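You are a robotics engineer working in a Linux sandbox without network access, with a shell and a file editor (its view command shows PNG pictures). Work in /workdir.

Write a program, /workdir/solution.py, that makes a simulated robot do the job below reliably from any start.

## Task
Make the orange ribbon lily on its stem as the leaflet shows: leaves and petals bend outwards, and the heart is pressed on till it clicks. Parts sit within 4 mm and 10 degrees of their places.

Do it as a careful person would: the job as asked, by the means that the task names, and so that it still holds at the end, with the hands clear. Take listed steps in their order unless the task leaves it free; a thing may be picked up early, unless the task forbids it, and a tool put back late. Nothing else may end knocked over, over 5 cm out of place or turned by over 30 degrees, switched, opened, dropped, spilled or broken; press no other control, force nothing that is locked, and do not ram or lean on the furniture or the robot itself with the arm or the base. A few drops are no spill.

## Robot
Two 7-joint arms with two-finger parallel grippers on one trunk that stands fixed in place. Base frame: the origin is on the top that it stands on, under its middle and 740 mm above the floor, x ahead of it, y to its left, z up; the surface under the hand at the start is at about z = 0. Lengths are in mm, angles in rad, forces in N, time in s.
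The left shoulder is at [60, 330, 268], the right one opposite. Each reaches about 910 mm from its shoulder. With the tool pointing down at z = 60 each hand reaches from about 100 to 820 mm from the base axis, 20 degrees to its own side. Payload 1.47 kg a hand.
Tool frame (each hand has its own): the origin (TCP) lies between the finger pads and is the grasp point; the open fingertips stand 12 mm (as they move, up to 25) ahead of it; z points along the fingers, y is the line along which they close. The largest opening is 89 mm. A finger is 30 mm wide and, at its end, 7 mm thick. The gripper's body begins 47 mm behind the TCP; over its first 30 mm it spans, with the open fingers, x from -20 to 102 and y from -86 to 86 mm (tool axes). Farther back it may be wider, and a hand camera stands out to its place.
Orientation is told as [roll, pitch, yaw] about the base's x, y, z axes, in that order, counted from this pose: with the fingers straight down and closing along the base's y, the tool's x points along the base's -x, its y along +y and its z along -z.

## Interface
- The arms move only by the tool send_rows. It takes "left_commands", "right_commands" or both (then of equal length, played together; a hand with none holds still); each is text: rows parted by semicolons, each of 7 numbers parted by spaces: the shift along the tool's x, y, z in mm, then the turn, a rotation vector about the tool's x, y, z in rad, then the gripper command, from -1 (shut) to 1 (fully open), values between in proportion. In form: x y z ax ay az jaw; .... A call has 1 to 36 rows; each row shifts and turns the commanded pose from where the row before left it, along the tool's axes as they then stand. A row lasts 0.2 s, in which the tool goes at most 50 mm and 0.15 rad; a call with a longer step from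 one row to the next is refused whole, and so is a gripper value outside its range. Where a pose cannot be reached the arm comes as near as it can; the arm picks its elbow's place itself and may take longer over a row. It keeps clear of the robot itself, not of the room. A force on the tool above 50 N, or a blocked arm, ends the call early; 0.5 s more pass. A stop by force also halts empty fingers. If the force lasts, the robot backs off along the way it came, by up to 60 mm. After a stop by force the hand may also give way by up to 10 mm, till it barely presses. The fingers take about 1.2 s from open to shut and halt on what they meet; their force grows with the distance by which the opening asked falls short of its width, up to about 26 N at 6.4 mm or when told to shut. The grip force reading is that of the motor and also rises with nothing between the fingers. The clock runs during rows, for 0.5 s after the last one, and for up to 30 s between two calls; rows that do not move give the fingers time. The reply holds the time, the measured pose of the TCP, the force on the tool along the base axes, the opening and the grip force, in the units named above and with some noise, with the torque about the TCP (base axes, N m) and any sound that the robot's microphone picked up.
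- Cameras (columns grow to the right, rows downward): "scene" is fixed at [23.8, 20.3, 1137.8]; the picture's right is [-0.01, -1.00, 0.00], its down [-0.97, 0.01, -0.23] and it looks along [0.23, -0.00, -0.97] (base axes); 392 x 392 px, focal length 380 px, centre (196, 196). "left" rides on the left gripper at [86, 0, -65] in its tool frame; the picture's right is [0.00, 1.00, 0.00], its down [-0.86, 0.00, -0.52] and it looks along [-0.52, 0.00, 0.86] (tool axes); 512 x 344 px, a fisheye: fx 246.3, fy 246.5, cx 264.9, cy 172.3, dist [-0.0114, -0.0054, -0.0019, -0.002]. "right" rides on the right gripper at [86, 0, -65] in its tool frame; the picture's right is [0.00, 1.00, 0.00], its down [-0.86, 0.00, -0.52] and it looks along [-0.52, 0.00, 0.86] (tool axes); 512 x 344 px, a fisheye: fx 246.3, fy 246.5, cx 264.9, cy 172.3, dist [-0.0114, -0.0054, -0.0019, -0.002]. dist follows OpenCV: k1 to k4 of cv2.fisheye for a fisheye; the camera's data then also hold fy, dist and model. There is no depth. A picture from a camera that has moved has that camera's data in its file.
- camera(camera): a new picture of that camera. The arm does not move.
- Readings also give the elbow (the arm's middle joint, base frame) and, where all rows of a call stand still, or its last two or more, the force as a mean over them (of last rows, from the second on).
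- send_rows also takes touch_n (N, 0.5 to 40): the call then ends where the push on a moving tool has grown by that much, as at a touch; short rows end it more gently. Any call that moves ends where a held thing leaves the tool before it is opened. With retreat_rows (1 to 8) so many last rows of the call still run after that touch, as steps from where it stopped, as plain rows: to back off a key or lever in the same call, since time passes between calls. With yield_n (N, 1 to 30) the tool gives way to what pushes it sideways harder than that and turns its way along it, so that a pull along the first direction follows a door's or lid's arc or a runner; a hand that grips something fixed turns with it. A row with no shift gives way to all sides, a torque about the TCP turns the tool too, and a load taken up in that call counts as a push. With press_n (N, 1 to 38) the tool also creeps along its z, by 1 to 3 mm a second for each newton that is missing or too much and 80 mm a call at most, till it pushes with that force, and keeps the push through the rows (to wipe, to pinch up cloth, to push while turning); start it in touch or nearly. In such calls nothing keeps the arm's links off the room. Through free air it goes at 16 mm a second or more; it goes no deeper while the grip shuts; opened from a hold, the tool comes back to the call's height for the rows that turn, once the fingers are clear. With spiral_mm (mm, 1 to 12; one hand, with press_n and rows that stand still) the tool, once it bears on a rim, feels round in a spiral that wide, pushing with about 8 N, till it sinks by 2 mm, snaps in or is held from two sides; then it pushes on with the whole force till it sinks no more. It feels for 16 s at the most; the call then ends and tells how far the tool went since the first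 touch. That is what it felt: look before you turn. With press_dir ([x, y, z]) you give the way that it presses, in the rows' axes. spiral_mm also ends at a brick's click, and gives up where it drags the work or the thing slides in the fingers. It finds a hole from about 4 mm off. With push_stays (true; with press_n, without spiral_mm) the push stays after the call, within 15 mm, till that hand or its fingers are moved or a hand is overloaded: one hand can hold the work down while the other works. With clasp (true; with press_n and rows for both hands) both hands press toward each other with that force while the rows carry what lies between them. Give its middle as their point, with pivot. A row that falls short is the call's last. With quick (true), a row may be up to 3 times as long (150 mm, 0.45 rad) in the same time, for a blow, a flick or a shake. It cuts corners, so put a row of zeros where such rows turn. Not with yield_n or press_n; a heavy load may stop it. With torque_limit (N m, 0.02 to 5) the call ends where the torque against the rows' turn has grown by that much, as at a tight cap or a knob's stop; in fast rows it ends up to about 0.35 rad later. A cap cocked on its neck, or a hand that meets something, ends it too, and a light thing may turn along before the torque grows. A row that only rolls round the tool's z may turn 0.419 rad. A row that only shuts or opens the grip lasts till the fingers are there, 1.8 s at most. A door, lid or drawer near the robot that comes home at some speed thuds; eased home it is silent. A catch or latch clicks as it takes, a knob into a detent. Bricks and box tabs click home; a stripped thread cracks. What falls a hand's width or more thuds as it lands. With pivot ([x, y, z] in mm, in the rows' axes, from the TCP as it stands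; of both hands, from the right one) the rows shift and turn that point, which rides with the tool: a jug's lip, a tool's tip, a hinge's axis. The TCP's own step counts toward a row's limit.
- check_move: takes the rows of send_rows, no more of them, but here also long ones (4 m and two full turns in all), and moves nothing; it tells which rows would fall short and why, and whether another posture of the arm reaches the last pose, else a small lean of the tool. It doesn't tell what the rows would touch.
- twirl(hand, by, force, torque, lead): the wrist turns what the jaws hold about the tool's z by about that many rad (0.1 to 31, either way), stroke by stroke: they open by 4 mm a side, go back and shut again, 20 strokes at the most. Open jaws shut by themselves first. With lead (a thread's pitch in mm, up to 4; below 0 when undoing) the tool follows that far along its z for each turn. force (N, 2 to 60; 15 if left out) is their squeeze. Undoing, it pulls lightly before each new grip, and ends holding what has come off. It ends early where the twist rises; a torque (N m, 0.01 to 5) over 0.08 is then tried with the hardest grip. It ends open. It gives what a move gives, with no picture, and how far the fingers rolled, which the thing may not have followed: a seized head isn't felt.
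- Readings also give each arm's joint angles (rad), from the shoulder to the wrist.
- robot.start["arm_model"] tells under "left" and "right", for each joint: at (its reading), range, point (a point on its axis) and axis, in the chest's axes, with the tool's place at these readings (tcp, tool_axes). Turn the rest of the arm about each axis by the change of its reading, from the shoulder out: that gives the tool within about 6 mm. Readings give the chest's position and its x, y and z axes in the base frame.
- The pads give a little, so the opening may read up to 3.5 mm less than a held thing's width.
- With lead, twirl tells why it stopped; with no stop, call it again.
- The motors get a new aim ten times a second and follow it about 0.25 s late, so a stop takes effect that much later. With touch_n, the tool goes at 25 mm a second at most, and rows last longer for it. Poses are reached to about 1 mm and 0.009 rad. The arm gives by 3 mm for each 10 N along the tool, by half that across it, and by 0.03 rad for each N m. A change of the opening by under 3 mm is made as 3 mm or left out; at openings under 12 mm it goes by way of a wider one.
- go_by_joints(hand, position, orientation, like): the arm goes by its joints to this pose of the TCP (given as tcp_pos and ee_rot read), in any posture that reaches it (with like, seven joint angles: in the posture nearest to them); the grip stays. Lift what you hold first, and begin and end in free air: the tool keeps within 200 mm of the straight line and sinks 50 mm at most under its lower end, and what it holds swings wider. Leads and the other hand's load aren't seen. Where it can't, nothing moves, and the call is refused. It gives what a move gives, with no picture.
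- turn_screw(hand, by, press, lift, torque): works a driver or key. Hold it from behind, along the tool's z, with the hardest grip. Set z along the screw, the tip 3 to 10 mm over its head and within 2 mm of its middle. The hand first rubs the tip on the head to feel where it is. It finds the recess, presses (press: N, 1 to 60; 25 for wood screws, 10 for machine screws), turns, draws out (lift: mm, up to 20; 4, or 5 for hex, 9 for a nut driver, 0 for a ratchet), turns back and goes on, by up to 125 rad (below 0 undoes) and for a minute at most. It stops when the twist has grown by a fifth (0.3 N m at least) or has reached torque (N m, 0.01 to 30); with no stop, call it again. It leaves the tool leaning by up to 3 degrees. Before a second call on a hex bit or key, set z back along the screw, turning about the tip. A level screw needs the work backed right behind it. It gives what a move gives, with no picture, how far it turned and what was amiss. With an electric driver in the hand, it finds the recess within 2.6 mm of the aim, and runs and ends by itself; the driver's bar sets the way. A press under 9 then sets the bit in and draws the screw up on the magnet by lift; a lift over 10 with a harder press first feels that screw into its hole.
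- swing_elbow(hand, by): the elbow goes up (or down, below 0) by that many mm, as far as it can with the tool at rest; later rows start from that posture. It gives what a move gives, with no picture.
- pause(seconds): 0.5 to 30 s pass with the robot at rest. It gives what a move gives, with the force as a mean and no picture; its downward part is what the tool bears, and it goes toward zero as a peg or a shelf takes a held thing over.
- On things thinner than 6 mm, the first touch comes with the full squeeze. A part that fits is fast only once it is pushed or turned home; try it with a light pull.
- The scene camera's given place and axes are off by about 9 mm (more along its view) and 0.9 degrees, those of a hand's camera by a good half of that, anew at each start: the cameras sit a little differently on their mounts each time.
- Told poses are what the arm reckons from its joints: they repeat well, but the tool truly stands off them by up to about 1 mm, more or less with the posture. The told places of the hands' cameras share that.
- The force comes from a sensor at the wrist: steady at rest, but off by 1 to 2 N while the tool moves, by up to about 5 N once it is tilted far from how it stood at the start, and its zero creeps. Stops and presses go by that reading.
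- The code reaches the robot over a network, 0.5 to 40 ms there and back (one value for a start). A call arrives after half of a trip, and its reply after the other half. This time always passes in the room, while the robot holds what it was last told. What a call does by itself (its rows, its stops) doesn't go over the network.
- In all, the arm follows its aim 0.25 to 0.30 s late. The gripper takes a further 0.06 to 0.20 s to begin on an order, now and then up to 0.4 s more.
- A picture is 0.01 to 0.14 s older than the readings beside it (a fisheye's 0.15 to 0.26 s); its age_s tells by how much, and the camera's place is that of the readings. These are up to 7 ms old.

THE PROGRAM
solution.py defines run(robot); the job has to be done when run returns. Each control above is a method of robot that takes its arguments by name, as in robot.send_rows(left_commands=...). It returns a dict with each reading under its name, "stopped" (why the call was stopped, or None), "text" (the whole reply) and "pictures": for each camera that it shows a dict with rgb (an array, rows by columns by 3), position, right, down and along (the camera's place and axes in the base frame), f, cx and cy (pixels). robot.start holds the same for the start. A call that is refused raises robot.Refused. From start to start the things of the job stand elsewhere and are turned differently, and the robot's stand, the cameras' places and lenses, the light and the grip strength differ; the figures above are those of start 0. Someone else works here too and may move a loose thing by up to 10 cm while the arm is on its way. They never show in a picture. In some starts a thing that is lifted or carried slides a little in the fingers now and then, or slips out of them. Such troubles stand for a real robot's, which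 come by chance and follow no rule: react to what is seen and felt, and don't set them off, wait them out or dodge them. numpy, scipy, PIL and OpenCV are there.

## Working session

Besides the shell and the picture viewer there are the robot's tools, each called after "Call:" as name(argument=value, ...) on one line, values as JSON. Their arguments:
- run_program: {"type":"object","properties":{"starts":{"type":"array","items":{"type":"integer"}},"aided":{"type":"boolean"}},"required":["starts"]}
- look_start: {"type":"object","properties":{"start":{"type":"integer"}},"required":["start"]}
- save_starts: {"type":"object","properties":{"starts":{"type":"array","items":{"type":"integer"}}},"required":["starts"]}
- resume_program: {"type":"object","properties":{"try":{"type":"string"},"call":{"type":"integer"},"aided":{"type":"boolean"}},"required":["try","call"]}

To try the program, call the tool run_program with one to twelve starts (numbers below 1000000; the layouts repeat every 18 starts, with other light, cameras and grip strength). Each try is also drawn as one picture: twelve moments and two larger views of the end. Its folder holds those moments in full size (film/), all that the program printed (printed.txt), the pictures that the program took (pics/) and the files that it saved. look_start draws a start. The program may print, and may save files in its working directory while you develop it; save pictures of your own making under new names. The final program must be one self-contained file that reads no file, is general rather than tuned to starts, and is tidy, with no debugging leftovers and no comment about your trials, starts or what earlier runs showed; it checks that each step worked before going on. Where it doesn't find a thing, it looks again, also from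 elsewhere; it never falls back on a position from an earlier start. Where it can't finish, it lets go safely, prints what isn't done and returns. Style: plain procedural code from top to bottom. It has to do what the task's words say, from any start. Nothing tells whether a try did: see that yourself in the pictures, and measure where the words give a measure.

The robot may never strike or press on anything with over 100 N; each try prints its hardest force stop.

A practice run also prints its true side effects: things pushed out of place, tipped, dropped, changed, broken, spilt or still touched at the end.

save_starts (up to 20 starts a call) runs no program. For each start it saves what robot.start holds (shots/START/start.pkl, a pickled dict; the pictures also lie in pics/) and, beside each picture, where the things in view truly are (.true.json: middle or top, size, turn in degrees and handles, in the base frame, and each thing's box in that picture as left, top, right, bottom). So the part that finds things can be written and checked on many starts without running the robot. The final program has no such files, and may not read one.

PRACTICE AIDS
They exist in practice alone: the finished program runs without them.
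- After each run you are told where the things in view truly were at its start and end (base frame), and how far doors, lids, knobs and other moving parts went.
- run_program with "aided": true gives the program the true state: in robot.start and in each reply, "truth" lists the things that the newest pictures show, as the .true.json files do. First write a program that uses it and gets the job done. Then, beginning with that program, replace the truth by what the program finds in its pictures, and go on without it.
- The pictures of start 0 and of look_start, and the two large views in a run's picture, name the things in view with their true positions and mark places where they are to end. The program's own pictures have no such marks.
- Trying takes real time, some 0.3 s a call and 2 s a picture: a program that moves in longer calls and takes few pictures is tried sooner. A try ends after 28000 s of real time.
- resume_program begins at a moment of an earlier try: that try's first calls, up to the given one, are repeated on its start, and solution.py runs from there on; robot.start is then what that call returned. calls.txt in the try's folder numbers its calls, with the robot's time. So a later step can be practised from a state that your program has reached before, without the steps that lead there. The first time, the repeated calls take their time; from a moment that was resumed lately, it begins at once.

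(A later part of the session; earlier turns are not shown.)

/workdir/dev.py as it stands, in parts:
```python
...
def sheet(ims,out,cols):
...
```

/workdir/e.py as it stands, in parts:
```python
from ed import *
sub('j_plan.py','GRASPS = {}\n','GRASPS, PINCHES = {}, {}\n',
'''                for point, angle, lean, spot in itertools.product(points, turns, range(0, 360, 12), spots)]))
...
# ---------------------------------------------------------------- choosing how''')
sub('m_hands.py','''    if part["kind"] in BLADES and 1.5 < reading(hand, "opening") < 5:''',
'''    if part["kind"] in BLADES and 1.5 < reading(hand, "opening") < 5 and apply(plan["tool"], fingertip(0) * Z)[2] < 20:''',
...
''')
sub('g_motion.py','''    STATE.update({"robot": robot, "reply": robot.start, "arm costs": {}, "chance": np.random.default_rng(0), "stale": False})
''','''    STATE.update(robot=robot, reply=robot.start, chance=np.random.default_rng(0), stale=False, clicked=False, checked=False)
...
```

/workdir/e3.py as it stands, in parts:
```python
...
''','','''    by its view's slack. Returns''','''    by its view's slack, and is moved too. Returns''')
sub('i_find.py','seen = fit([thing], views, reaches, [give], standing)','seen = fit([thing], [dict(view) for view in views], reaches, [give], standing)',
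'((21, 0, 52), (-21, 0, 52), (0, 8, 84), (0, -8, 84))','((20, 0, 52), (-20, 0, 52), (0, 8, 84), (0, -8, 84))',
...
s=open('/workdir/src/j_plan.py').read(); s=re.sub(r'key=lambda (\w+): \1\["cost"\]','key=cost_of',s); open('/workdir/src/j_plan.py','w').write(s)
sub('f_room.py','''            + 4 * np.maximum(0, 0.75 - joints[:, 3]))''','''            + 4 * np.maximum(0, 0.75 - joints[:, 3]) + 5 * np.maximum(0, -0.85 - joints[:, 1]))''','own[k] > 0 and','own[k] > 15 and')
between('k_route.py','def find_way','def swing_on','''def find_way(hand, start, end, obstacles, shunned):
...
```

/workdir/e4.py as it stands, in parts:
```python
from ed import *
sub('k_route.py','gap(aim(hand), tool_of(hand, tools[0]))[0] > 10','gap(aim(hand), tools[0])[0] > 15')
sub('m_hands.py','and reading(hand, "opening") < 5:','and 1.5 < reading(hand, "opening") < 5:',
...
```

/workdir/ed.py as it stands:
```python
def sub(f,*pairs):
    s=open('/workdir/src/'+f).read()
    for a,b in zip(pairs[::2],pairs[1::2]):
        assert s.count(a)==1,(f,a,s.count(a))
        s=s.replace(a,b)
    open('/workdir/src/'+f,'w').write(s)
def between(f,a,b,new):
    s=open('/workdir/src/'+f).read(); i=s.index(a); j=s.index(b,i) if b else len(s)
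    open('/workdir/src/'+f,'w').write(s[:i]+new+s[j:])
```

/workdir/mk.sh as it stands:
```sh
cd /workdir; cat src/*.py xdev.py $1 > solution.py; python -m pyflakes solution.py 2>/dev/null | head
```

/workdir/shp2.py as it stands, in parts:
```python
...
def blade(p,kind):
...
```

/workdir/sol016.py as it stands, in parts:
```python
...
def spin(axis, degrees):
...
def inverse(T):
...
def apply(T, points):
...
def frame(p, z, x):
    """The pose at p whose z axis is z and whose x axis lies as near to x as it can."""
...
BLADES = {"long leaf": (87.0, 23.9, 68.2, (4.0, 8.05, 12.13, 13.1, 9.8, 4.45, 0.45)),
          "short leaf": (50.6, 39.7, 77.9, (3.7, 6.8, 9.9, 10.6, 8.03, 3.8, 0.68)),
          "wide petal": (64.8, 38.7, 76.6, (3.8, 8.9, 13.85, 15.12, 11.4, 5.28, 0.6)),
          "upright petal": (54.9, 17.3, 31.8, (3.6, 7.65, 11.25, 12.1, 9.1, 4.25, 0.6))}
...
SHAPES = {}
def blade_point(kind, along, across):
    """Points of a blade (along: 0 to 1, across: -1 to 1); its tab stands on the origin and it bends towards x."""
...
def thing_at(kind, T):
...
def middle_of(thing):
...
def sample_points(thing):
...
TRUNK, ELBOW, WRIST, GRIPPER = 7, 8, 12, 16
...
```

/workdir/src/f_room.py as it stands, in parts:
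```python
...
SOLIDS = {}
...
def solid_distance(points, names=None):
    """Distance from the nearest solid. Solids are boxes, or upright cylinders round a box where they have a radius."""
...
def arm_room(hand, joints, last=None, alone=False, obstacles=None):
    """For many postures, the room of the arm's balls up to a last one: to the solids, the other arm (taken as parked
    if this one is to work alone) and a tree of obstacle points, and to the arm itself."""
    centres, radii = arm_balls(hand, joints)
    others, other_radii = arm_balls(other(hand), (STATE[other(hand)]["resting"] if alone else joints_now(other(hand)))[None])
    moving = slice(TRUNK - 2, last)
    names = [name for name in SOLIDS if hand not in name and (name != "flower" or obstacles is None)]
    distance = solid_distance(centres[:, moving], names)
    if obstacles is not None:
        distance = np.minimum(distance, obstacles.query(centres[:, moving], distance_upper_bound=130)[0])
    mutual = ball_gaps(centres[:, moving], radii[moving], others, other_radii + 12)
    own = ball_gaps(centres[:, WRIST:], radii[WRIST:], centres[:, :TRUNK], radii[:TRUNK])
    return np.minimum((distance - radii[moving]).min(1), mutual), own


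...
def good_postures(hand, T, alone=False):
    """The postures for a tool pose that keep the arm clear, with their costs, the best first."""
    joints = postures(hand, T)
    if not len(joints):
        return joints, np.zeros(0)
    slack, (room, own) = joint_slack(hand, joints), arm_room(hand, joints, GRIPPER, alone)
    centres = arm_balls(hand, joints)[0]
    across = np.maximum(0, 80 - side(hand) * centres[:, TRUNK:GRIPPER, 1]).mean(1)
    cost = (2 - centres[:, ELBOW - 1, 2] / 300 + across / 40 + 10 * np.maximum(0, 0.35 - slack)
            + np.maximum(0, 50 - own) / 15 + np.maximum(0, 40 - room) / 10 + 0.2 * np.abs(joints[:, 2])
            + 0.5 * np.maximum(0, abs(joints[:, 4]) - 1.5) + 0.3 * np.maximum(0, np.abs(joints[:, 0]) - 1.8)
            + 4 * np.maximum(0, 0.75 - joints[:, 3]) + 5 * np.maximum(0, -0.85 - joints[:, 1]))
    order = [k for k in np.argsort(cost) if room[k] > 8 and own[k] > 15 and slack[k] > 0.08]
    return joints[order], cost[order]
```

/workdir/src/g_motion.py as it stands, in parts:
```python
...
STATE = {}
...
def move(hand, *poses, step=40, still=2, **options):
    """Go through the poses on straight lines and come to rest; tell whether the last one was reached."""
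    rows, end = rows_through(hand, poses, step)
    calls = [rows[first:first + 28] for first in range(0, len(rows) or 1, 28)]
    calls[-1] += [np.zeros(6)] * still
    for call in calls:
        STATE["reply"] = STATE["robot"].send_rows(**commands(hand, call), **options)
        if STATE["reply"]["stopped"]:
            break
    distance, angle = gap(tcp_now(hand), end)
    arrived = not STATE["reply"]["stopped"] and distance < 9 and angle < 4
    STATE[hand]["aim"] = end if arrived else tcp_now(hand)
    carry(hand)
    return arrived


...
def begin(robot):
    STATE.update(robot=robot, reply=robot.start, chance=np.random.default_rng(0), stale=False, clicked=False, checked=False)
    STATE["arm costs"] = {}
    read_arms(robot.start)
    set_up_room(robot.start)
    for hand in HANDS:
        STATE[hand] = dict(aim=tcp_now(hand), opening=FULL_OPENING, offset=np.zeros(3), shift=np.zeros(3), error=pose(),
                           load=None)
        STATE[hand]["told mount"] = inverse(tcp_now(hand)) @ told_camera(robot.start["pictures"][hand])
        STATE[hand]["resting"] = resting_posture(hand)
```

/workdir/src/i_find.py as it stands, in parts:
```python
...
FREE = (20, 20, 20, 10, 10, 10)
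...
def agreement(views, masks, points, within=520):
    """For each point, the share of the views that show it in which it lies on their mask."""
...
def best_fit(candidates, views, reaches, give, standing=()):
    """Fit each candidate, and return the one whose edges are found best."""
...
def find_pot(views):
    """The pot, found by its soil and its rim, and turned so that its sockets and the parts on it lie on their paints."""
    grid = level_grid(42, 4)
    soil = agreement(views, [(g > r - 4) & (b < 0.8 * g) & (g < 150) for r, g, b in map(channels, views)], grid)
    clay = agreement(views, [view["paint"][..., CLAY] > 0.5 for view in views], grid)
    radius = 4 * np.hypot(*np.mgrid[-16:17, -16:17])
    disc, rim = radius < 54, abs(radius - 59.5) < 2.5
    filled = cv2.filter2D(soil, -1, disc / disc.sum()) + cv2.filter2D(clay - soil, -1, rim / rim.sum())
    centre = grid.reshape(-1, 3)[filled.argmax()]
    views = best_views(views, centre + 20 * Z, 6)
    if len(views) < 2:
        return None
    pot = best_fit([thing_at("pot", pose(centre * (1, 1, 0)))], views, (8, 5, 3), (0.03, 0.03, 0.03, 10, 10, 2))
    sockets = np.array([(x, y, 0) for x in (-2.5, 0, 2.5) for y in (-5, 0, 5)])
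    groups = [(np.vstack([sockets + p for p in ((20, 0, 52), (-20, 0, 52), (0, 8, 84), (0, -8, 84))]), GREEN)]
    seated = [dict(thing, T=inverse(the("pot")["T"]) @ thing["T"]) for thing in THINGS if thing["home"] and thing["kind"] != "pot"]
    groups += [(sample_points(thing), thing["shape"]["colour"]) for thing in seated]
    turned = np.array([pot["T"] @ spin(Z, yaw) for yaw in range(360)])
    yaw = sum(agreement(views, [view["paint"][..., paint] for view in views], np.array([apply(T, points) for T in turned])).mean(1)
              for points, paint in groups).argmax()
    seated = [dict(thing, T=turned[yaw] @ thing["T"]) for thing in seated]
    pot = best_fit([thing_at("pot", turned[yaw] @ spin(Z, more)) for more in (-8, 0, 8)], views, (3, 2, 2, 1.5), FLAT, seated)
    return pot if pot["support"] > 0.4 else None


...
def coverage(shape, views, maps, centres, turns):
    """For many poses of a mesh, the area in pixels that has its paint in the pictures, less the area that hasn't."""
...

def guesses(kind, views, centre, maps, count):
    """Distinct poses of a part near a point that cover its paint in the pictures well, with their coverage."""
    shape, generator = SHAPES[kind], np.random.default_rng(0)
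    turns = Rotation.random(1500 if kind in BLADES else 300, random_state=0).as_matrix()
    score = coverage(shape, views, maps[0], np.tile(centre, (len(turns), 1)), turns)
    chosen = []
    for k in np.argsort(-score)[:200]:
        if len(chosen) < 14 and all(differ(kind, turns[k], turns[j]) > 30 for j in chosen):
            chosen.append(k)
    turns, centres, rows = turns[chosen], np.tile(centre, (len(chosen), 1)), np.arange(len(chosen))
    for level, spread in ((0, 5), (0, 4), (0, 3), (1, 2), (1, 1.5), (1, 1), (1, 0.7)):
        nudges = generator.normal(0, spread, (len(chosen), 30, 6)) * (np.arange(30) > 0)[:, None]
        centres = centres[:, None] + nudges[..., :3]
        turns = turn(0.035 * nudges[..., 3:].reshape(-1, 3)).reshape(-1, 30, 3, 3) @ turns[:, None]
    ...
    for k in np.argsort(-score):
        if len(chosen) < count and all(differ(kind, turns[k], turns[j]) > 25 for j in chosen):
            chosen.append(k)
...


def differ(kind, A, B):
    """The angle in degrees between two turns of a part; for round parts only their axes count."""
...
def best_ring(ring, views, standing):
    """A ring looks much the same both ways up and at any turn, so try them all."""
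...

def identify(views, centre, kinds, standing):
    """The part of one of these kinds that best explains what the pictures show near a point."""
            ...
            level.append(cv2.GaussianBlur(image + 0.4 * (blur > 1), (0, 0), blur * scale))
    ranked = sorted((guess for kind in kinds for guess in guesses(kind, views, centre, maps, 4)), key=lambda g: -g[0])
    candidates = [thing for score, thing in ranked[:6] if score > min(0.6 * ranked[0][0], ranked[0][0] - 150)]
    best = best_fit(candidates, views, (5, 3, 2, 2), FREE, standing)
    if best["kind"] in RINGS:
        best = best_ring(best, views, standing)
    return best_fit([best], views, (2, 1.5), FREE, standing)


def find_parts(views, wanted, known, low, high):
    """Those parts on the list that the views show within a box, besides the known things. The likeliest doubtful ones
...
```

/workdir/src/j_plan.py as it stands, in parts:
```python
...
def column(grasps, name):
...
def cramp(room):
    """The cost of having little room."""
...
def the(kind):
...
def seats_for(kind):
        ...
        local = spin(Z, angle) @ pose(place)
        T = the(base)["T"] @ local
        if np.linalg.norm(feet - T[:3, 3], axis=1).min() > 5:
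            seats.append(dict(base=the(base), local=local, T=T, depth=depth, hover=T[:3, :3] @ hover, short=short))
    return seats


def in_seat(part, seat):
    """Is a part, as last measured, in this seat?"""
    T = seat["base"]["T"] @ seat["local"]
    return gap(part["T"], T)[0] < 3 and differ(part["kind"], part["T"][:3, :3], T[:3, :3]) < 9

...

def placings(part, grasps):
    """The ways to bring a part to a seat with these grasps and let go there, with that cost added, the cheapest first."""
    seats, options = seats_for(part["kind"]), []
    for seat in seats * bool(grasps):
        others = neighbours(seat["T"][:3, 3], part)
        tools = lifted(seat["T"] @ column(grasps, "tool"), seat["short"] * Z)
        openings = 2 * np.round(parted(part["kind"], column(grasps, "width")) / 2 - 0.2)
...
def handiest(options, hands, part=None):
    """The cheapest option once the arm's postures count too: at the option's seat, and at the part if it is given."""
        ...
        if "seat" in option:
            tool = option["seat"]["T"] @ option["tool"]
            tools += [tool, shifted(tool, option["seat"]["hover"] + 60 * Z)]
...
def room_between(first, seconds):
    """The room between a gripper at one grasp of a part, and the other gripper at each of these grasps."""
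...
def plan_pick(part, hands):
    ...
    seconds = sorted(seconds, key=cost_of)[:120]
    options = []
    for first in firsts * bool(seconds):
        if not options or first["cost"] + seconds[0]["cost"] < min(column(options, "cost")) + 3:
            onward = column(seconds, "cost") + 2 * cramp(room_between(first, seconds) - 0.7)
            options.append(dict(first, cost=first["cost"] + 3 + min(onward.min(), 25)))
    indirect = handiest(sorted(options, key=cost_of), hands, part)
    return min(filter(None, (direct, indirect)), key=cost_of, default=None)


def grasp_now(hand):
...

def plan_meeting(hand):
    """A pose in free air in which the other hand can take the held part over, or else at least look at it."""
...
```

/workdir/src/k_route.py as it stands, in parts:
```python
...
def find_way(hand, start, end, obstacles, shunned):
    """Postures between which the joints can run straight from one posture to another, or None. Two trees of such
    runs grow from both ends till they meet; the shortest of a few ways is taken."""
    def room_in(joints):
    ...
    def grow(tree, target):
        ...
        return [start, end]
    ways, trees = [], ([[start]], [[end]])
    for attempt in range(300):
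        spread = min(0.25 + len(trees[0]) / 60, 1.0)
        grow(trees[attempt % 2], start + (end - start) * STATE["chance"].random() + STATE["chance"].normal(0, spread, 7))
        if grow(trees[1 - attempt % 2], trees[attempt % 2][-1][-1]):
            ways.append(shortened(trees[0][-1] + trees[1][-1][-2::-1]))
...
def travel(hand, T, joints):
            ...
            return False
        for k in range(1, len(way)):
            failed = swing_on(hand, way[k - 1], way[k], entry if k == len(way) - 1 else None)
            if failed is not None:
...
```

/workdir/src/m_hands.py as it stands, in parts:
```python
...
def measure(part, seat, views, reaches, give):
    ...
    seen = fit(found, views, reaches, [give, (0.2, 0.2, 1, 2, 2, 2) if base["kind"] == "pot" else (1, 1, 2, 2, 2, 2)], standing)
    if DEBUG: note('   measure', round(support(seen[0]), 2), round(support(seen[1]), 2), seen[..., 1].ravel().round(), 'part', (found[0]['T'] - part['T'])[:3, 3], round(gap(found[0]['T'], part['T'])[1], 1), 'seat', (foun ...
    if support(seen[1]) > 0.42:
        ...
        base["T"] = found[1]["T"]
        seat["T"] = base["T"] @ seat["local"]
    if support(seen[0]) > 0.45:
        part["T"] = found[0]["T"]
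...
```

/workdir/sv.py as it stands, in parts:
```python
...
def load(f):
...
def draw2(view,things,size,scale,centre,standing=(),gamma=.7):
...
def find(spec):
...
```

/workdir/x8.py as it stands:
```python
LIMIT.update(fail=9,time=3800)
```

View /workdir/v/a.png

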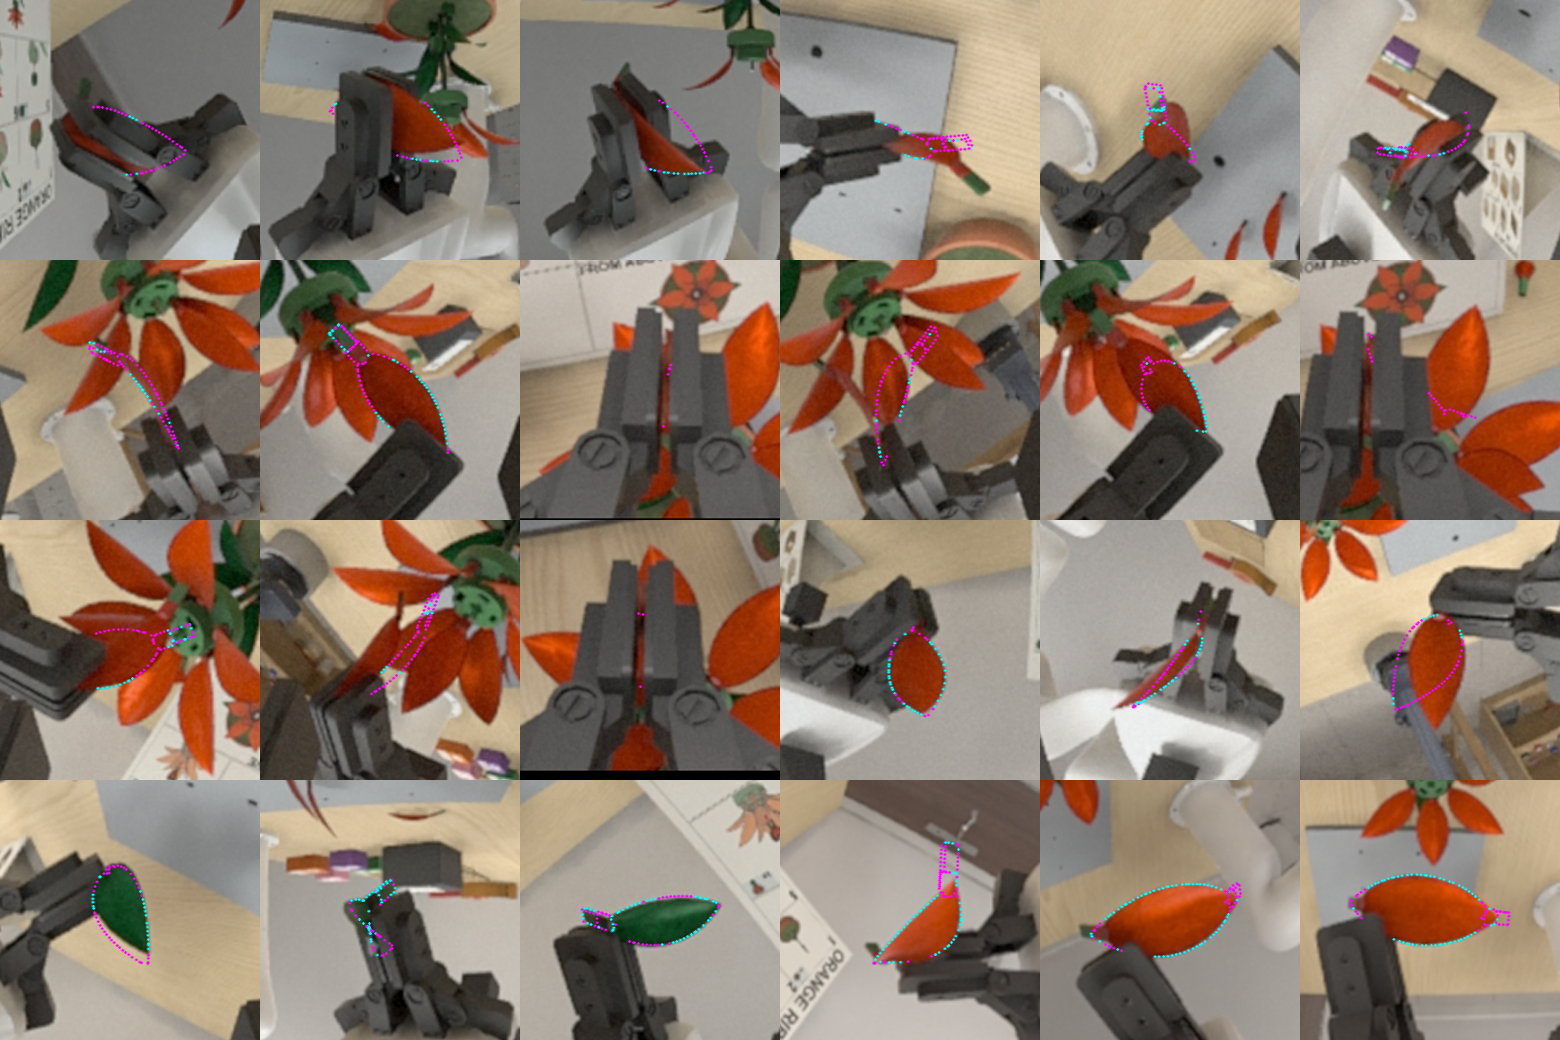

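```bash
cd /workdir; python - <<'E'
from ed import *
sub('i_find.py',
'''def guesses(kind, views, centre, maps, count):
    """Distinct poses of a part near a point that cover its paint in the pictures well, with their coverage."""
    shape, generator = SHAPES[kind], np.random.default_rng(0)
    turns = Rotation.random(1500 if kind in BLADES else 300, random_state=0).as_matrix()
    score = coverage(shape, views, maps[0], np.tile(centre, (len(turns), 1)), turns)
    chosen = []
    for k in np.argsort(-score)[:200]:
        if len(chosen) < 14 and all(differ(kind, turns[k], turns[j]) > 30 for j in chosen):
            chosen.append(k)
    turns, centres, rows = turns[chosen], np.tile(centre, (len(chosen), 1)), np.arange(len(chosen))
''','''def guesses(kind, views, centre, maps, stray):
    """Distinct poses of a part that cover its paint in the pictures well, with their coverage. Its middle is sought at a
    point, or as far round it as it may stray."""
    shape, generator = SHAPES[kind], np.random.default_rng(0)
    turns = Rotation.random((1500 if kind in BLADES else 300) * (1 + stray), random_state=0).as_matrix()
    centres = centre + generator.normal(0, stray / 2, (len(turns), 3))
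    score = coverage(shape, views, maps[0], centres, turns)
    chosen = []
    for k in np.argsort(-score)[:200 + 20 * stray]:
        if len(chosen) < 14 + stray and all(differ(kind, turns[k], turns[j]) > 30 for j in chosen):
            chosen.append(k)
    turns, centres, rows = turns[chosen], centres[chosen], np.arange(len(chosen))
''',
'if len(chosen) < count and all(differ(kind, turns[k], turns[j]) > 25','if len(chosen) < 4 + stray / 5 and all(differ(kind, turns[k], turns[j]) > 25',
'def identify(views, centre, kinds, standing):','def identify(views, centre, kinds, standing, stray=0):',
'guesses(kind, views, centre, maps, 4))','guesses(kind, views, centre, maps, stray))',
'in ranked[:6] if score','in ranked[:6 + stray] if score',
'''        best = best_ring(best, views, standing)
    return best_fit([best], views, (2, 1.5), FREE, standing)
''','''        best = best_ring(best, views, standing)
    if best["kind"] in BLADES:
        best = best_fit([best, end_to_end(best)], views, (4, 3, 2), FREE, standing)
    return best_fit([best], views, (2, 1.5), FREE, standing)
''',
'def identify(','''def end_to_end(blade):
    """A blade turned so that its tip and its root change places."""
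    root, tip = blade_point(blade["kind"], np.array([0.0, 0.95]), 0.0)
    chord = frame((root + tip) / 2, tip - root, Y)
    return thing_at(blade["kind"], blade["T"] @ chord @ spin(Y, 180) @ inverse(chord))


def identify(''')
E
sh mk.sh x8.py; cat > t15.py <<'E'
from sv import *
rows=[]
for spec in sys.argv[1:]:
    views,things,standing,_=load(find(spec)); p=things[0]; t0=time.time()
    c=sample_points(p).mean(0); out=[]
    for stray in (0,25):
        b=identify(views,c,[p['kind']],standing,stray); b=best_fit([b],views,(5,3,2,1.5),FREE,standing); out+=[round(b['support'],2),round(time.time()-t0,1)]
    print(spec,round(p['support'],2),*out,flush=True)
    rows+=[cv2.resize(draw2(v,[b],80,260/160,middle_of(b),standing),(260,260)) for v in views[:3]]
sheet(rows,'v/a.png',6)
E
export OMP_NUM_THREADS=1 OPENBLAS_NUM_THREADS=1; python t15.py 16/0:1148r 16/0:1170r 16/2:1289r 16/2:1311r 16/2:1347r 16/2:1392r 16/2:1655r 16/9:548r 16/9:583r 16/14:1066r
```

```text
16/0:1148r 0.28 0.31 0.6 0.28 2.7
16/0:1170r 0.23 0.17 0.5 0.19 2.3
16/2:1289r 0.3 0.42 0.6 0.72 2.6
16/2:1311r 0.53 0.52 0.8 0.4 2.9
16/2:1347r 0.35 0.3 0.8 0.45 3.1
16/2:1392r 0.37 0.31 0.8 0.31 3.2
16/2:1655r 0.42 0.34 0.6 0.34 2.6
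16/9:548r 0.54 0.58 0.5 0.52 2.1
16/9:583r 0.5 0.49 0.5 0.84 2.4
16/14:1066r 0.58 0.89 0.5 0.89 2.4
```

View /workdir/v/a.png

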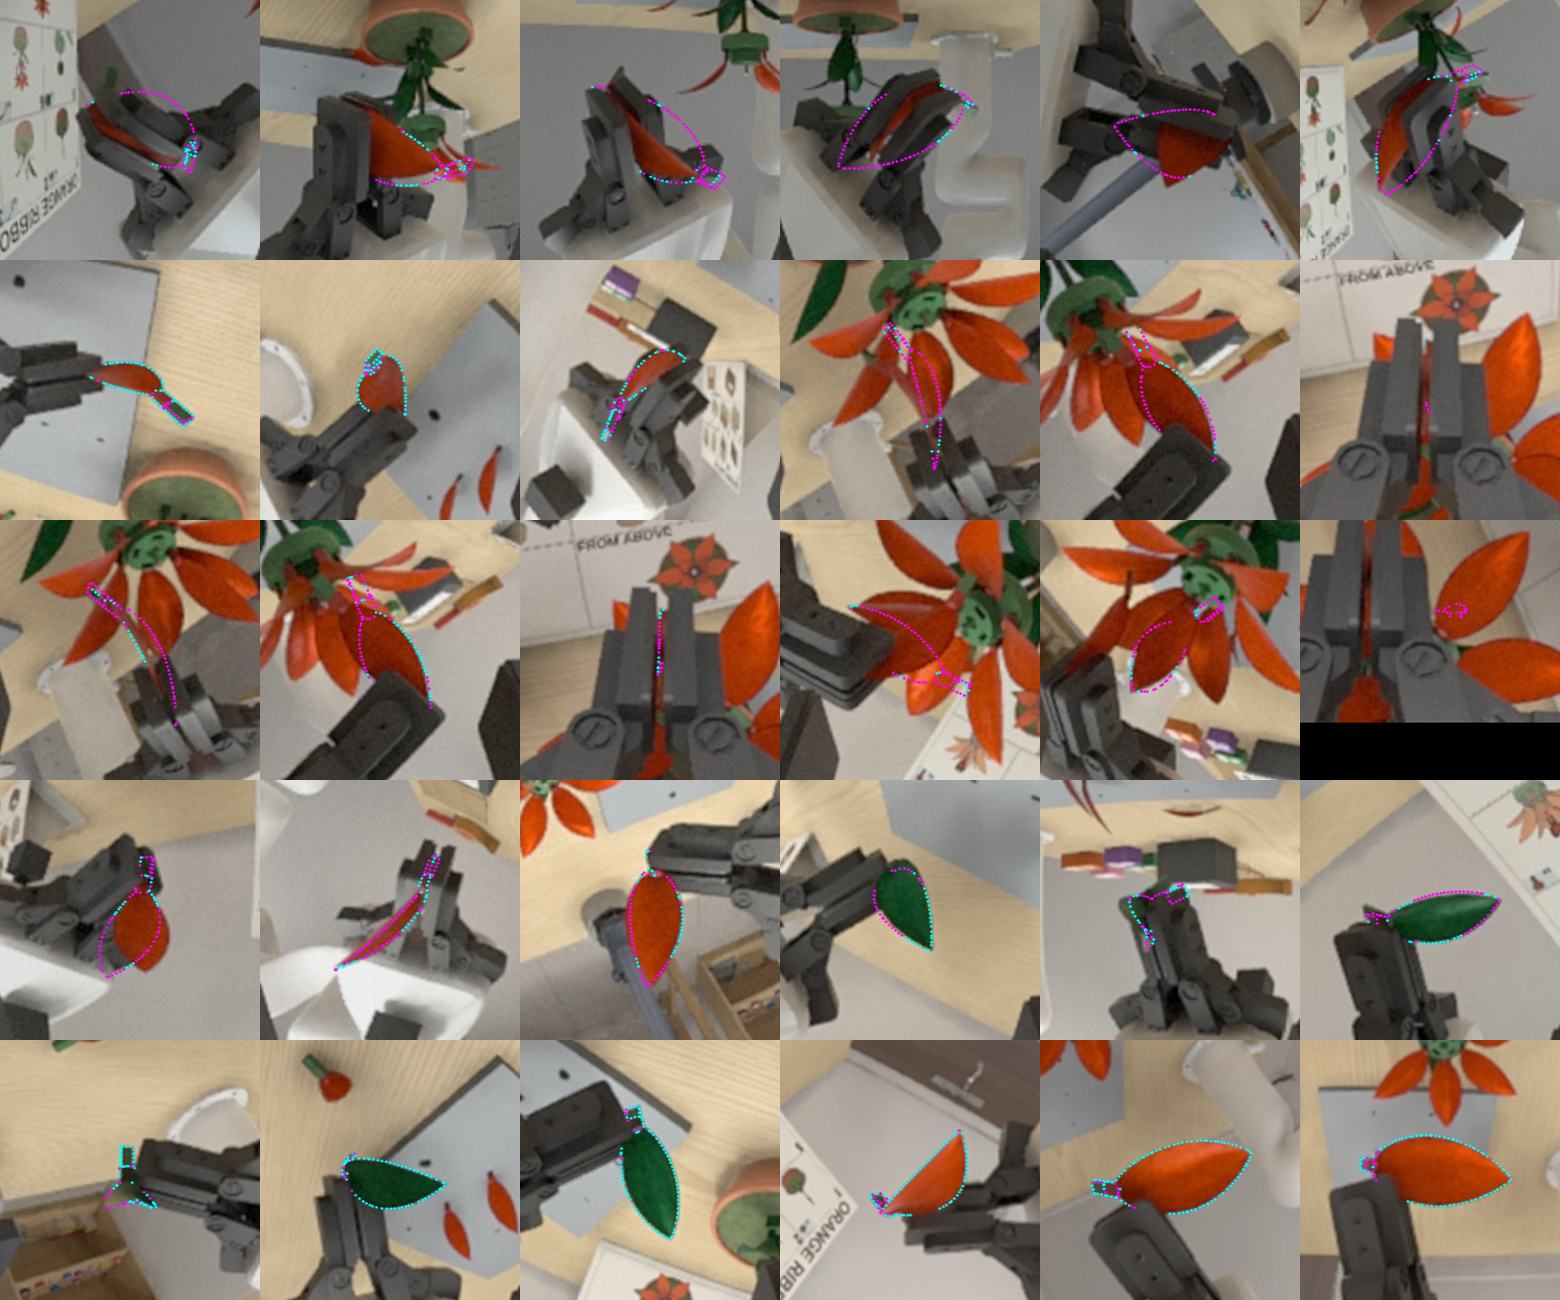

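```bash
cd /workdir; sed -n 1,200p src/e_arms.py | grep -n -A32 'def arm_balls'; grep -n -B3 -A2 'no way' runs/016_start4/log.txt | sed 's/  */ /g' | cut -c1-200 | head -50; grep -c 'no way' runs/016_start*/log.txt
```

```text
92:def arm_balls(hand, joints):
93-    """Centres and radii of balls that cover the arm from its foot to the fingertips and the load, for many postures."""
94-    arm = ARMS[hand]
95-    shoulder, upper, elbow, wrist = arm["point"][1:5]
96-    forearm = arm["axis"][4] * np.sign(arm["axis"][4] @ (wrist - elbow))
97-    rise = arm["axis"][2] * np.sign(arm["axis"][2] @ (elbow - shoulder))
98-    balls = [(0, shoulder * (1, 1, share), 70) for share in (0.1, 0.4, 0.7)]
99-    balls += [(1, shoulder + rise * along, 75) for along in (0, 90, 180, 270)] + [(2, elbow, 90)]
100-    balls += [(3, wrist - forearm * back, radius) for back, radius in ((300, 70), (230, 60), (160, 55), (90, 60), (0, 70))]
101-    carried = hand_balls(STATE[hand]["opening"])
102-    if STATE[hand]["load"]:
103-        part, grip = STATE[hand]["load"]
104-        carried = hand_balls(reading(hand, "opening")) + [(p, 9) for p in apply(grip, part["shape"]["beads"])]
105-    balls += [(6, apply(arm["tool"], p), radius) for p, radius in carried]
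106-    links, points, radii = map(np.array, zip(*balls))
107-    R, p = (np.stack(np.broadcast_arrays(*motion), 1)[:, links] for motion in zip(*link_motions(hand, joints)))
108-    return times(R, points) + p, radii.astype(float)
61- 217 591 at grasp [ 0.59 -0.04 -0.25] [-0.24 -0.05 0.15] 30.4 31.0
62- 218 593 gripped [-0.12 -0.06 0.18] 24.9 24.9 25.1
63- 219 594 holding left 24.9 3.0
64: 219 594 no way left put_in [280.51 221.33 217.4 ] [ 0. 0. -1.]
65- 219 594 holding left 24.9 6.4
66: 219 594 no way left put_in [280.51 221.33 217.4 ] [ 0. 0. -1.]
67- 219 594 holding left 24.9 13.0
68: 219 594 no way left put_in [280.51 221.33 217.4 ] [ 0. 0. -1.]
69- 219 594 holding left 24.9 13.0
70: 219 594 no way left put_in [280.51 221.33 217.4 ] [ 0. 0. -1.]
71- 219 594 holding left 24.9 18.8
72: 219 594 no way left put_in [280.51 221.33 217.4 ] [ 0. 0. -1.]
73- 224 598 laid down [179.41 214.48 21.11]
74- 226 599 PART long leaf [179.41 214.48 21.11] 6
--
79- 248 685 at grasp [ 0.3 -1. 0.25] [ 0.02 -0.37 0.11] 30.4 31.0
80- 249 686 gripped [ 0.11 -0.09 0.44] 24.1 24.9 25.6
81- 250 687 holding left 24.1 3.6
82: 250 687 no way left put_in [280.51 221.33 217.4 ] [ 0. 0. -1.]
83- 250 687 holding left 24.1 7.5
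84: 250 687 no way left put_in [280.51 221.33 217.4 ] [ 0. 0. -1.]
85- 250 688 holding left 24.1 12.1
86: 250 688 no way left put_in [280.51 221.33 217.4 ] [ 0. 0. -1.]
87- 250 688 holding left 24.1 17.4
88: 250 688 no way left put_in [280.51 221.33 217.4 ] [ 0. 0. -1.]
89- 250 689 holding left 24.1 15.3
90: 250 689 no way left put_in [280.51 221.33 217.4 ] [ 0. 0. -1.]
91- 253 694 laid down [179.94 214.32 21.18]
92- 255 695 PART long leaf [179.94 214.32 21.18] 12
--
97- 284 777 at grasp [-0.16 0.09 -0.33] [ 0.3 -0.25 0.07] 32.5 33.0
98- 285 778 gripped [ 0.41 -0.29 0.38] 26.4 26.5 25.2
99- 286 779 holding left 26.4 None
100: 287 792 REFUSED go_by_joints it found no way there; nothing moved
101: 287 792 REFUSED go_by_joints it found no way there; nothing moved
102- 310 828 refit long leaf 0.67 [2.5 2.05] [277.08 -15.48 115.14]
103- 310 830 take over 26.4 None
--
108- 347 897 refit long leaf 0.72 [4.79 3.31] [277.12 -12.4 114.7 ]
109- 347 898 take over 26.4 None
110- 347 898 holding left 26.4 None
111: 348 903 REFUSED go_by_joints it found no way there; nothing moved
112: 348 904 REFUSED go_by_joints it found no way there; nothing moved
113- 368 931 refit long leaf 0.68 [0.67 0.57] [197.71 46.94 114.99]
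114- 368 931 take over 26.4 None
115- 368 931 holding left 26.4 None
116: 368 932 no way left <genexpr> [360. 0. 150.] [-0.02 -0.63 -0.78]
117: 368 932 no way left <genexpr> [360. 0. 150.] [ 0.01 -0.65 -0.76]
118: 368 932 no way left <genexpr> [360. 0. 150.] [ 0.24 -0.61 -0.75]
119: 372 941 REFUSED go_by_joints it found no way there; nothing moved
runs/016_start0/log.txt:27
runs/016_start1/log.txt:28
runs/016_start12/log.txt:22
runs/016_start14/log.txt:9
runs/016_start2/log.txt:28
runs/016_start4/log.txt:38
runs/016_start5/log.txt:5
runs/016_start6/log.txt:4
runs/016_start7/log.txt:57
runs/016_start9/log.txt:25
```

```bash
cd /workdir; cat runs/016_start*/log.txt | grep 'no way ' | grep -v REFUSED | awk '{print $6}' | sort | uniq -c; cat runs/016_start*/log.txt | grep -c REFUSED;  cat runs/016_start*/log.txt | grep -c 'no path'; grep -h -A1 -e 'no path' -e 'no way .* park' runs/016_start7/log.txt | sed 's/  */ /g' | cut -c1-220 | head -30; grep -h STOPPED runs/016_start{0,1,2,4,6,7,9,12,14}/log.txt | cut -c1-110 | awk '{$1="";$2="";print}' | sed 's/row [0-9]*//' | sort | uniq -c
```

```text
      3 <genexpr>
      5 grip
     31 look_at
      5 park
     12 put_in
187
156
 129 494 no path left [ 0.96 -0.67 1.25 2.77 2.52 -0.75 2.09] [-1.47 1.51 2.22 2.75 2.51 -0.83 1.06] (array([20.43, 34.48]), array([51.68, 24.78]))
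 130 502 REFUSED go_by_joints it found no way there; nothing moved
--
 292 708 no path left [ 0.76 -0.68 -1. 1.82 -0.56 1.71 -2.65] [ 1.58 -0.58 -0.3 2.8 -1.1 1.14 -0.31] (array([297.93, 15.95]), array([235.47, 94.53]))
 307 750 measure 0.74 0.77 [ 98. 94. 96. 1207. 1199. 857.] part [-0.09 1.12 -1. ] 1.9 seat [ 0.19 -0.52 -0.03] 0.1
--
 530 1057 no path right [-0.92 1.38 1.25 2.03 -2.77 -0.75 0.12] [-0.3 0.79 0.47 2.17 -1.82 -1.25 -0.65] (array([37.4 , 19.97]), array([188.21, 180.24]))
 538 1074 REFUSED go_by_joints it found no way there; nothing moved
--
 750 1402 no path right [-0.02 0.21 1.56 2.12 -1.1 1.2 -0.45] [ 0.21 1.18 1.29 0.76 -0.44 1.88 1.34] (array([18.41, 11.61]), array([240.67, 254.25]))
 750 1415 no path right [-0.02 0.21 1.56 2.12 -1.1 1.2 -0.45] [ 0.31 1.54 2.3 0.68 -1.38 2.2 1.54] (array([18.41, 11.59]), array([240.67, 224.83]))
 750 1427 no path right [-0.02 0.21 1.56 2.12 -1.1 1.2 -0.45] [0.35 0.98 0.67 0.78 0.07 1.83 1.13] (array([18.41, 11.61]), array([240.67, 254.76]))
 750 1427 no way right look_at [458.54 114.73 233.34] [-0.61 0.16 -0.78]
--
 1291 2122 no path left [ 0.77 -0.69 -1.01 1.83 -0.58 1.71 -2.65] [ 1.57 -0.64 -0.08 2.7 2.3 -1.01 1.68] (array([299.89, 18.55]), array([234.86, 58.34]))
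 1291 2135 no path left [ 0.77 -0.69 -1.01 1.83 -0.58 1.71 -2.65] [ 2.15 -0.76 -0.46 2.75 2.08 -1.3 1.96] (array([299.89, 18.58]), array([234.86, 58.33]))
 1291 2142 no path left [ 0.77 -0.69 -1.01 1.83 -0.58 1.71 -2.65] [ 0.89 -0.68 0.33 2.63 2.67 -0.78 1.2 ] (array([299.89, 18.54]), array([234.86, 58.32]))
 1291 2142 no way left look_at [275.3 148.89 232.73] [ 0.61 -0.17 -0.78]
--
 1306 2168 no path left [ 0. -1. 0.55 2.63 -2.68 -0.77 -0. ] [ 0.77 -0.7 -1. 1.81 -0.58 1.72 -2.64] (array([ 18.17, 300.66]), array([ 60.18, 235.16]))
 1306 2174 no path left [ 0. -1. 0.55 2.63 -2.68 -0.77 -0. ] [ 0.77 -0.7 -1. 1.81 -0.58 1.72 -2.64] (array([ 18.17, 300.66]), array([ 60.18, 235.16]))
 1306 2182 no path left [ 0. -1. 0.55 2.63 -2.68 -0.77 -0. ] [-2.04 -0.54 0.96 1.83 0.43 1.63 2.71] (array([ 18.17, 118.68]), array([ 60.18, 238.65]))
 1306 2188 no path left [ 0. -1. 0.55 2.63 -2.68 -0.77 -0. ] [ 0.99 0.62 -2.15 1.82 0.51 1.67 2.64] (array([18.17, 95.76]), array([ 60.18, 237.45]))
 1306 2188 no way left park [360. 600. 380.] [ 0. 0. -1.]
 1308 2200 no path left [ 0. -1. 0.55 2.63 -2.68 -0.77 -0. ] [ 0.71 0.15 -0.85 1.98 0.53 1.76 2.71] (array([23.31, 29.16]), array([ 60.18, 194.98]))
 1308 2205 no path left [ 0. -1. 0.55 2.63 -2.68 -0.77 -0. ] [-1.99 -0.44 1.71 1.95 0.71 1.94 2.51] (array([23.31, 29.11]), array([ 60.18, 188.85]))
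 1308 2208 no path left [ 0. -1. 0.55 2.63 -2.68 -0.77 -0. ] [ 1.17 0.55 -1.5 1.93 0.77 2.01 2.44] (array([23.31, 29.13]), array([ 60.18, 186.49]))
 1308 2208 no way left look_at [409.31 246.91 235.98] [-0.51 -0.5 -0.7 ]
 1308 2213 no path left [ 0. -1. 0.55 2.63 -2.68 -0.77 -0. ] [-1.54 -0.29 1.2 2.13 0.69 1.83 2.71] (array([23.31, 29.99]), array([ 60.18, 164.79]))
 1308 2220 no path left [ 0. -1. 0.55 2.63 -2.68 -0.77 -0. ] [ 1.49 0.39 -1.87 2.12 0.75 1.9 2.64] (array([23.31, 29.93]), array([ 60.18, 161.78]))
      2   STOPPED go_by_joints stopped (left hand): the held thing left the tool; the commanded pose is n
      2   STOPPED go_by_joints stopped (right hand): the held thing left the tool; the commanded pose is
      8   STOPPED send_rows stopped in  (left hand): the force on the tool changed by as much as was
      2   STOPPED send_rows stopped in  (right hand): the force on the tool changed by as much as wa
```

```bash
cd /workdir; grep -h SOUND runs/016_start*/log.txt | cut -c12-140 | sort | uniq -c; grep -n 'seat"\]\["T"\]\|seat\["T"\]\|seat\[.T.\]' src/*.py | wc -l; python - <<'E'
from ed import *
import re
# seats follow their bases
sub('j_plan.py',
'''        T = the(base)["T"] @ local
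        if np.linalg.norm(feet - T[:3, 3], axis=1).min() > 5:
            seats.append(dict(base=the(base), local=local, T=T, depth=depth, hover=T[:3, :3] @ hover, short=short))
''','''        T = the(base)["T"] @ local
        if np.linalg.norm(feet - T[:3, 3], axis=1).min() > 5:
            seats.append(dict(base=the(base), local=local, depth=depth, hover=T[:3, :3] @ hover, short=short))
''',
'''def in_seat(part, seat):
    """Is a part, as last measured, in this seat?"""
    T = seat["base"]["T"] @ seat["local"]
''','''def place_of(seat):
    return seat["base"]["T"] @ seat["local"]


def in_seat(part, seat):
    """Is a part, as last measured, in this seat?"""
    T = place_of(seat)
''',
'''def placings(part, grasps):
    """The ways to bring a part to a seat with these grasps and let go there, with that cost added, the cheapest first."""''',
'''def placings(part, grasps, leeway=1):
    """The ways to bring a part to a seat with these grasps and let go there, with that cost added, the cheapest first.
    With more leeway the fingers may brush the petals where a part is let go short of its seat."""''',
'seat["short"] * Z)','leeway * seat["short"] * Z)',
'''    options = []
    for first in firsts * bool(seconds):
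        if not options or first["cost"] + seconds[0]["cost"] < min(column(options, "cost")) + 3:
            onward = column(seconds, "cost") + 2 * cramp(room_between(first, seconds) - 0.7)
            options.append(dict(first, cost=first["cost"] + 3 + min(onward.min(), 25)))
    indirect = handiest(sorted(options, key=cost_of), hands, part)
    return min(filter(None, (direct, indirect)), key=cost_of, default=None)
''','''    plans = [direct] * bool(direct)
    for first in firsts * bool(seconds):
        limit = min(map(cost_of, plans), default=np.inf) - 1
        if first["cost"] + 3 + seconds[0]["cost"] < limit:
            onward = column(seconds, "cost") + 2 * cramp(room_between(first, seconds) - 0.7)
            option = dict(first, cost=first["cost"] + 3 + min(onward.min(), 25))
            plans += filter(None, [option["cost"] < limit and handiest([option], hands, part)])
    return min(plans, key=cost_of, default=None)
''',
'''def plan_meeting(hand):''','''def placings_now(hand):
    """The ways to bring the held part to a seat as it sits in the fingers."""
    return placings(STATE[hand]["load"][0], [grasp_now(hand)], leeway=2.2)


def plan_meeting(hand):''')
for f in ('j_plan.py','m_hands.py'):
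    s=open('src/'+f).read()
    s=s.replace('option["seat"]["T"]','place_of(option["seat"])').replace('        seat["T"] = base["T"] @ seat["local"]\n','').replace('seat["T"]','place_of(seat)').replace("seat['T']","place_of(seat)")
    open('src/'+f,'w').write(s)
sub('f_room.py',
'''    names = [name for name in SOLIDS if hand not in name and (name != "flower" or obstacles is None)]
    distance = solid_distance(centres[:, moving], names)
    if obstacles is not None:
        distance = np.minimum(distance, obstacles.query(centres[:, moving], distance_upper_bound=130)[0])
''','''    distance = solid_distance(centres[:, moving], [name for name in SOLIDS if hand not in name and name != "flower"])
    if obstacles is not None:
        distance = np.minimum(distance, obstacles.query(centres[:, moving], distance_upper_bound=130)[0])
    elif "flower" in SOLIDS:
        links = slice(WRIST + 1 - moving.start)
        distance[:, links] = np.minimum(distance[:, links], solid_distance(centres[:, moving][:, links], ["flower"]))
''','own[k] > 15','own[k] > -5')
sub('k_route.py',
'''    runs grow from both ends till they meet; the shortest of a few ways is taken."""''',
'''    runs grow from both ends till they meet, at first back along the way the arm came; the shortest of a few is taken."""''',
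'''    ways, trees = [], ([[start]], [[end]])
''','''    ways, trees, trail = [], ([[start]], [[end]]), list(STATE[hand]["trail"])
''',
'''        grow(trees[attempt % 2], start + (end - start) * STATE["chance"].random() + STATE["chance"].normal(0, spread, 7))
''','''        target = start + (end - start) * STATE["chance"].random() + STATE["chance"].normal(0, spread, 7)
        grow(trees[attempt % 2], trail.pop() if trail and attempt > 20 and attempt % 2 == 0 else target)
''',
'''        for k in range(1, len(way)):
''','''        STATE[hand]["trail"] = (STATE[hand]["trail"] + way)[-20:]
        for k in range(1, len(way)):
''')
sub('g_motion.py','load=None)','load=None, trail=[])',
'''        if STATE["reply"]["stopped"]:
            break
''','''        STATE["clicked"] |= "snap" in STATE["reply"]["text"] or "click" in STATE["reply"]["text"]
        if STATE["reply"]["stopped"]:
            break
''')
sub('i_find.py',
'''    yaw = sum(agreement(views, [view["paint"][..., paint] for view in views], np.array([apply(T, points) for T in turned])).mean(1)
              for points, paint in groups).argmax()
''','''    score = sum(agreement(views, [view["paint"][..., paint] for view in views], np.array([apply(T, points) for T in turned])).mean(1)
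                for points, paint in groups)
    yaw = np.argmax(score + 0.15 * turned[:, :3, 0] @ the("pot")["T"][:3, 0] if seated else score)
''')
E
grep -n 'place_of' src/m_hands.py | wc -l
```

```text
      1     SOUND ['heard: snap']
      2     SOUND ['heard: thud']
      1     SOUND ['heard: thud, thud']
18
14
```

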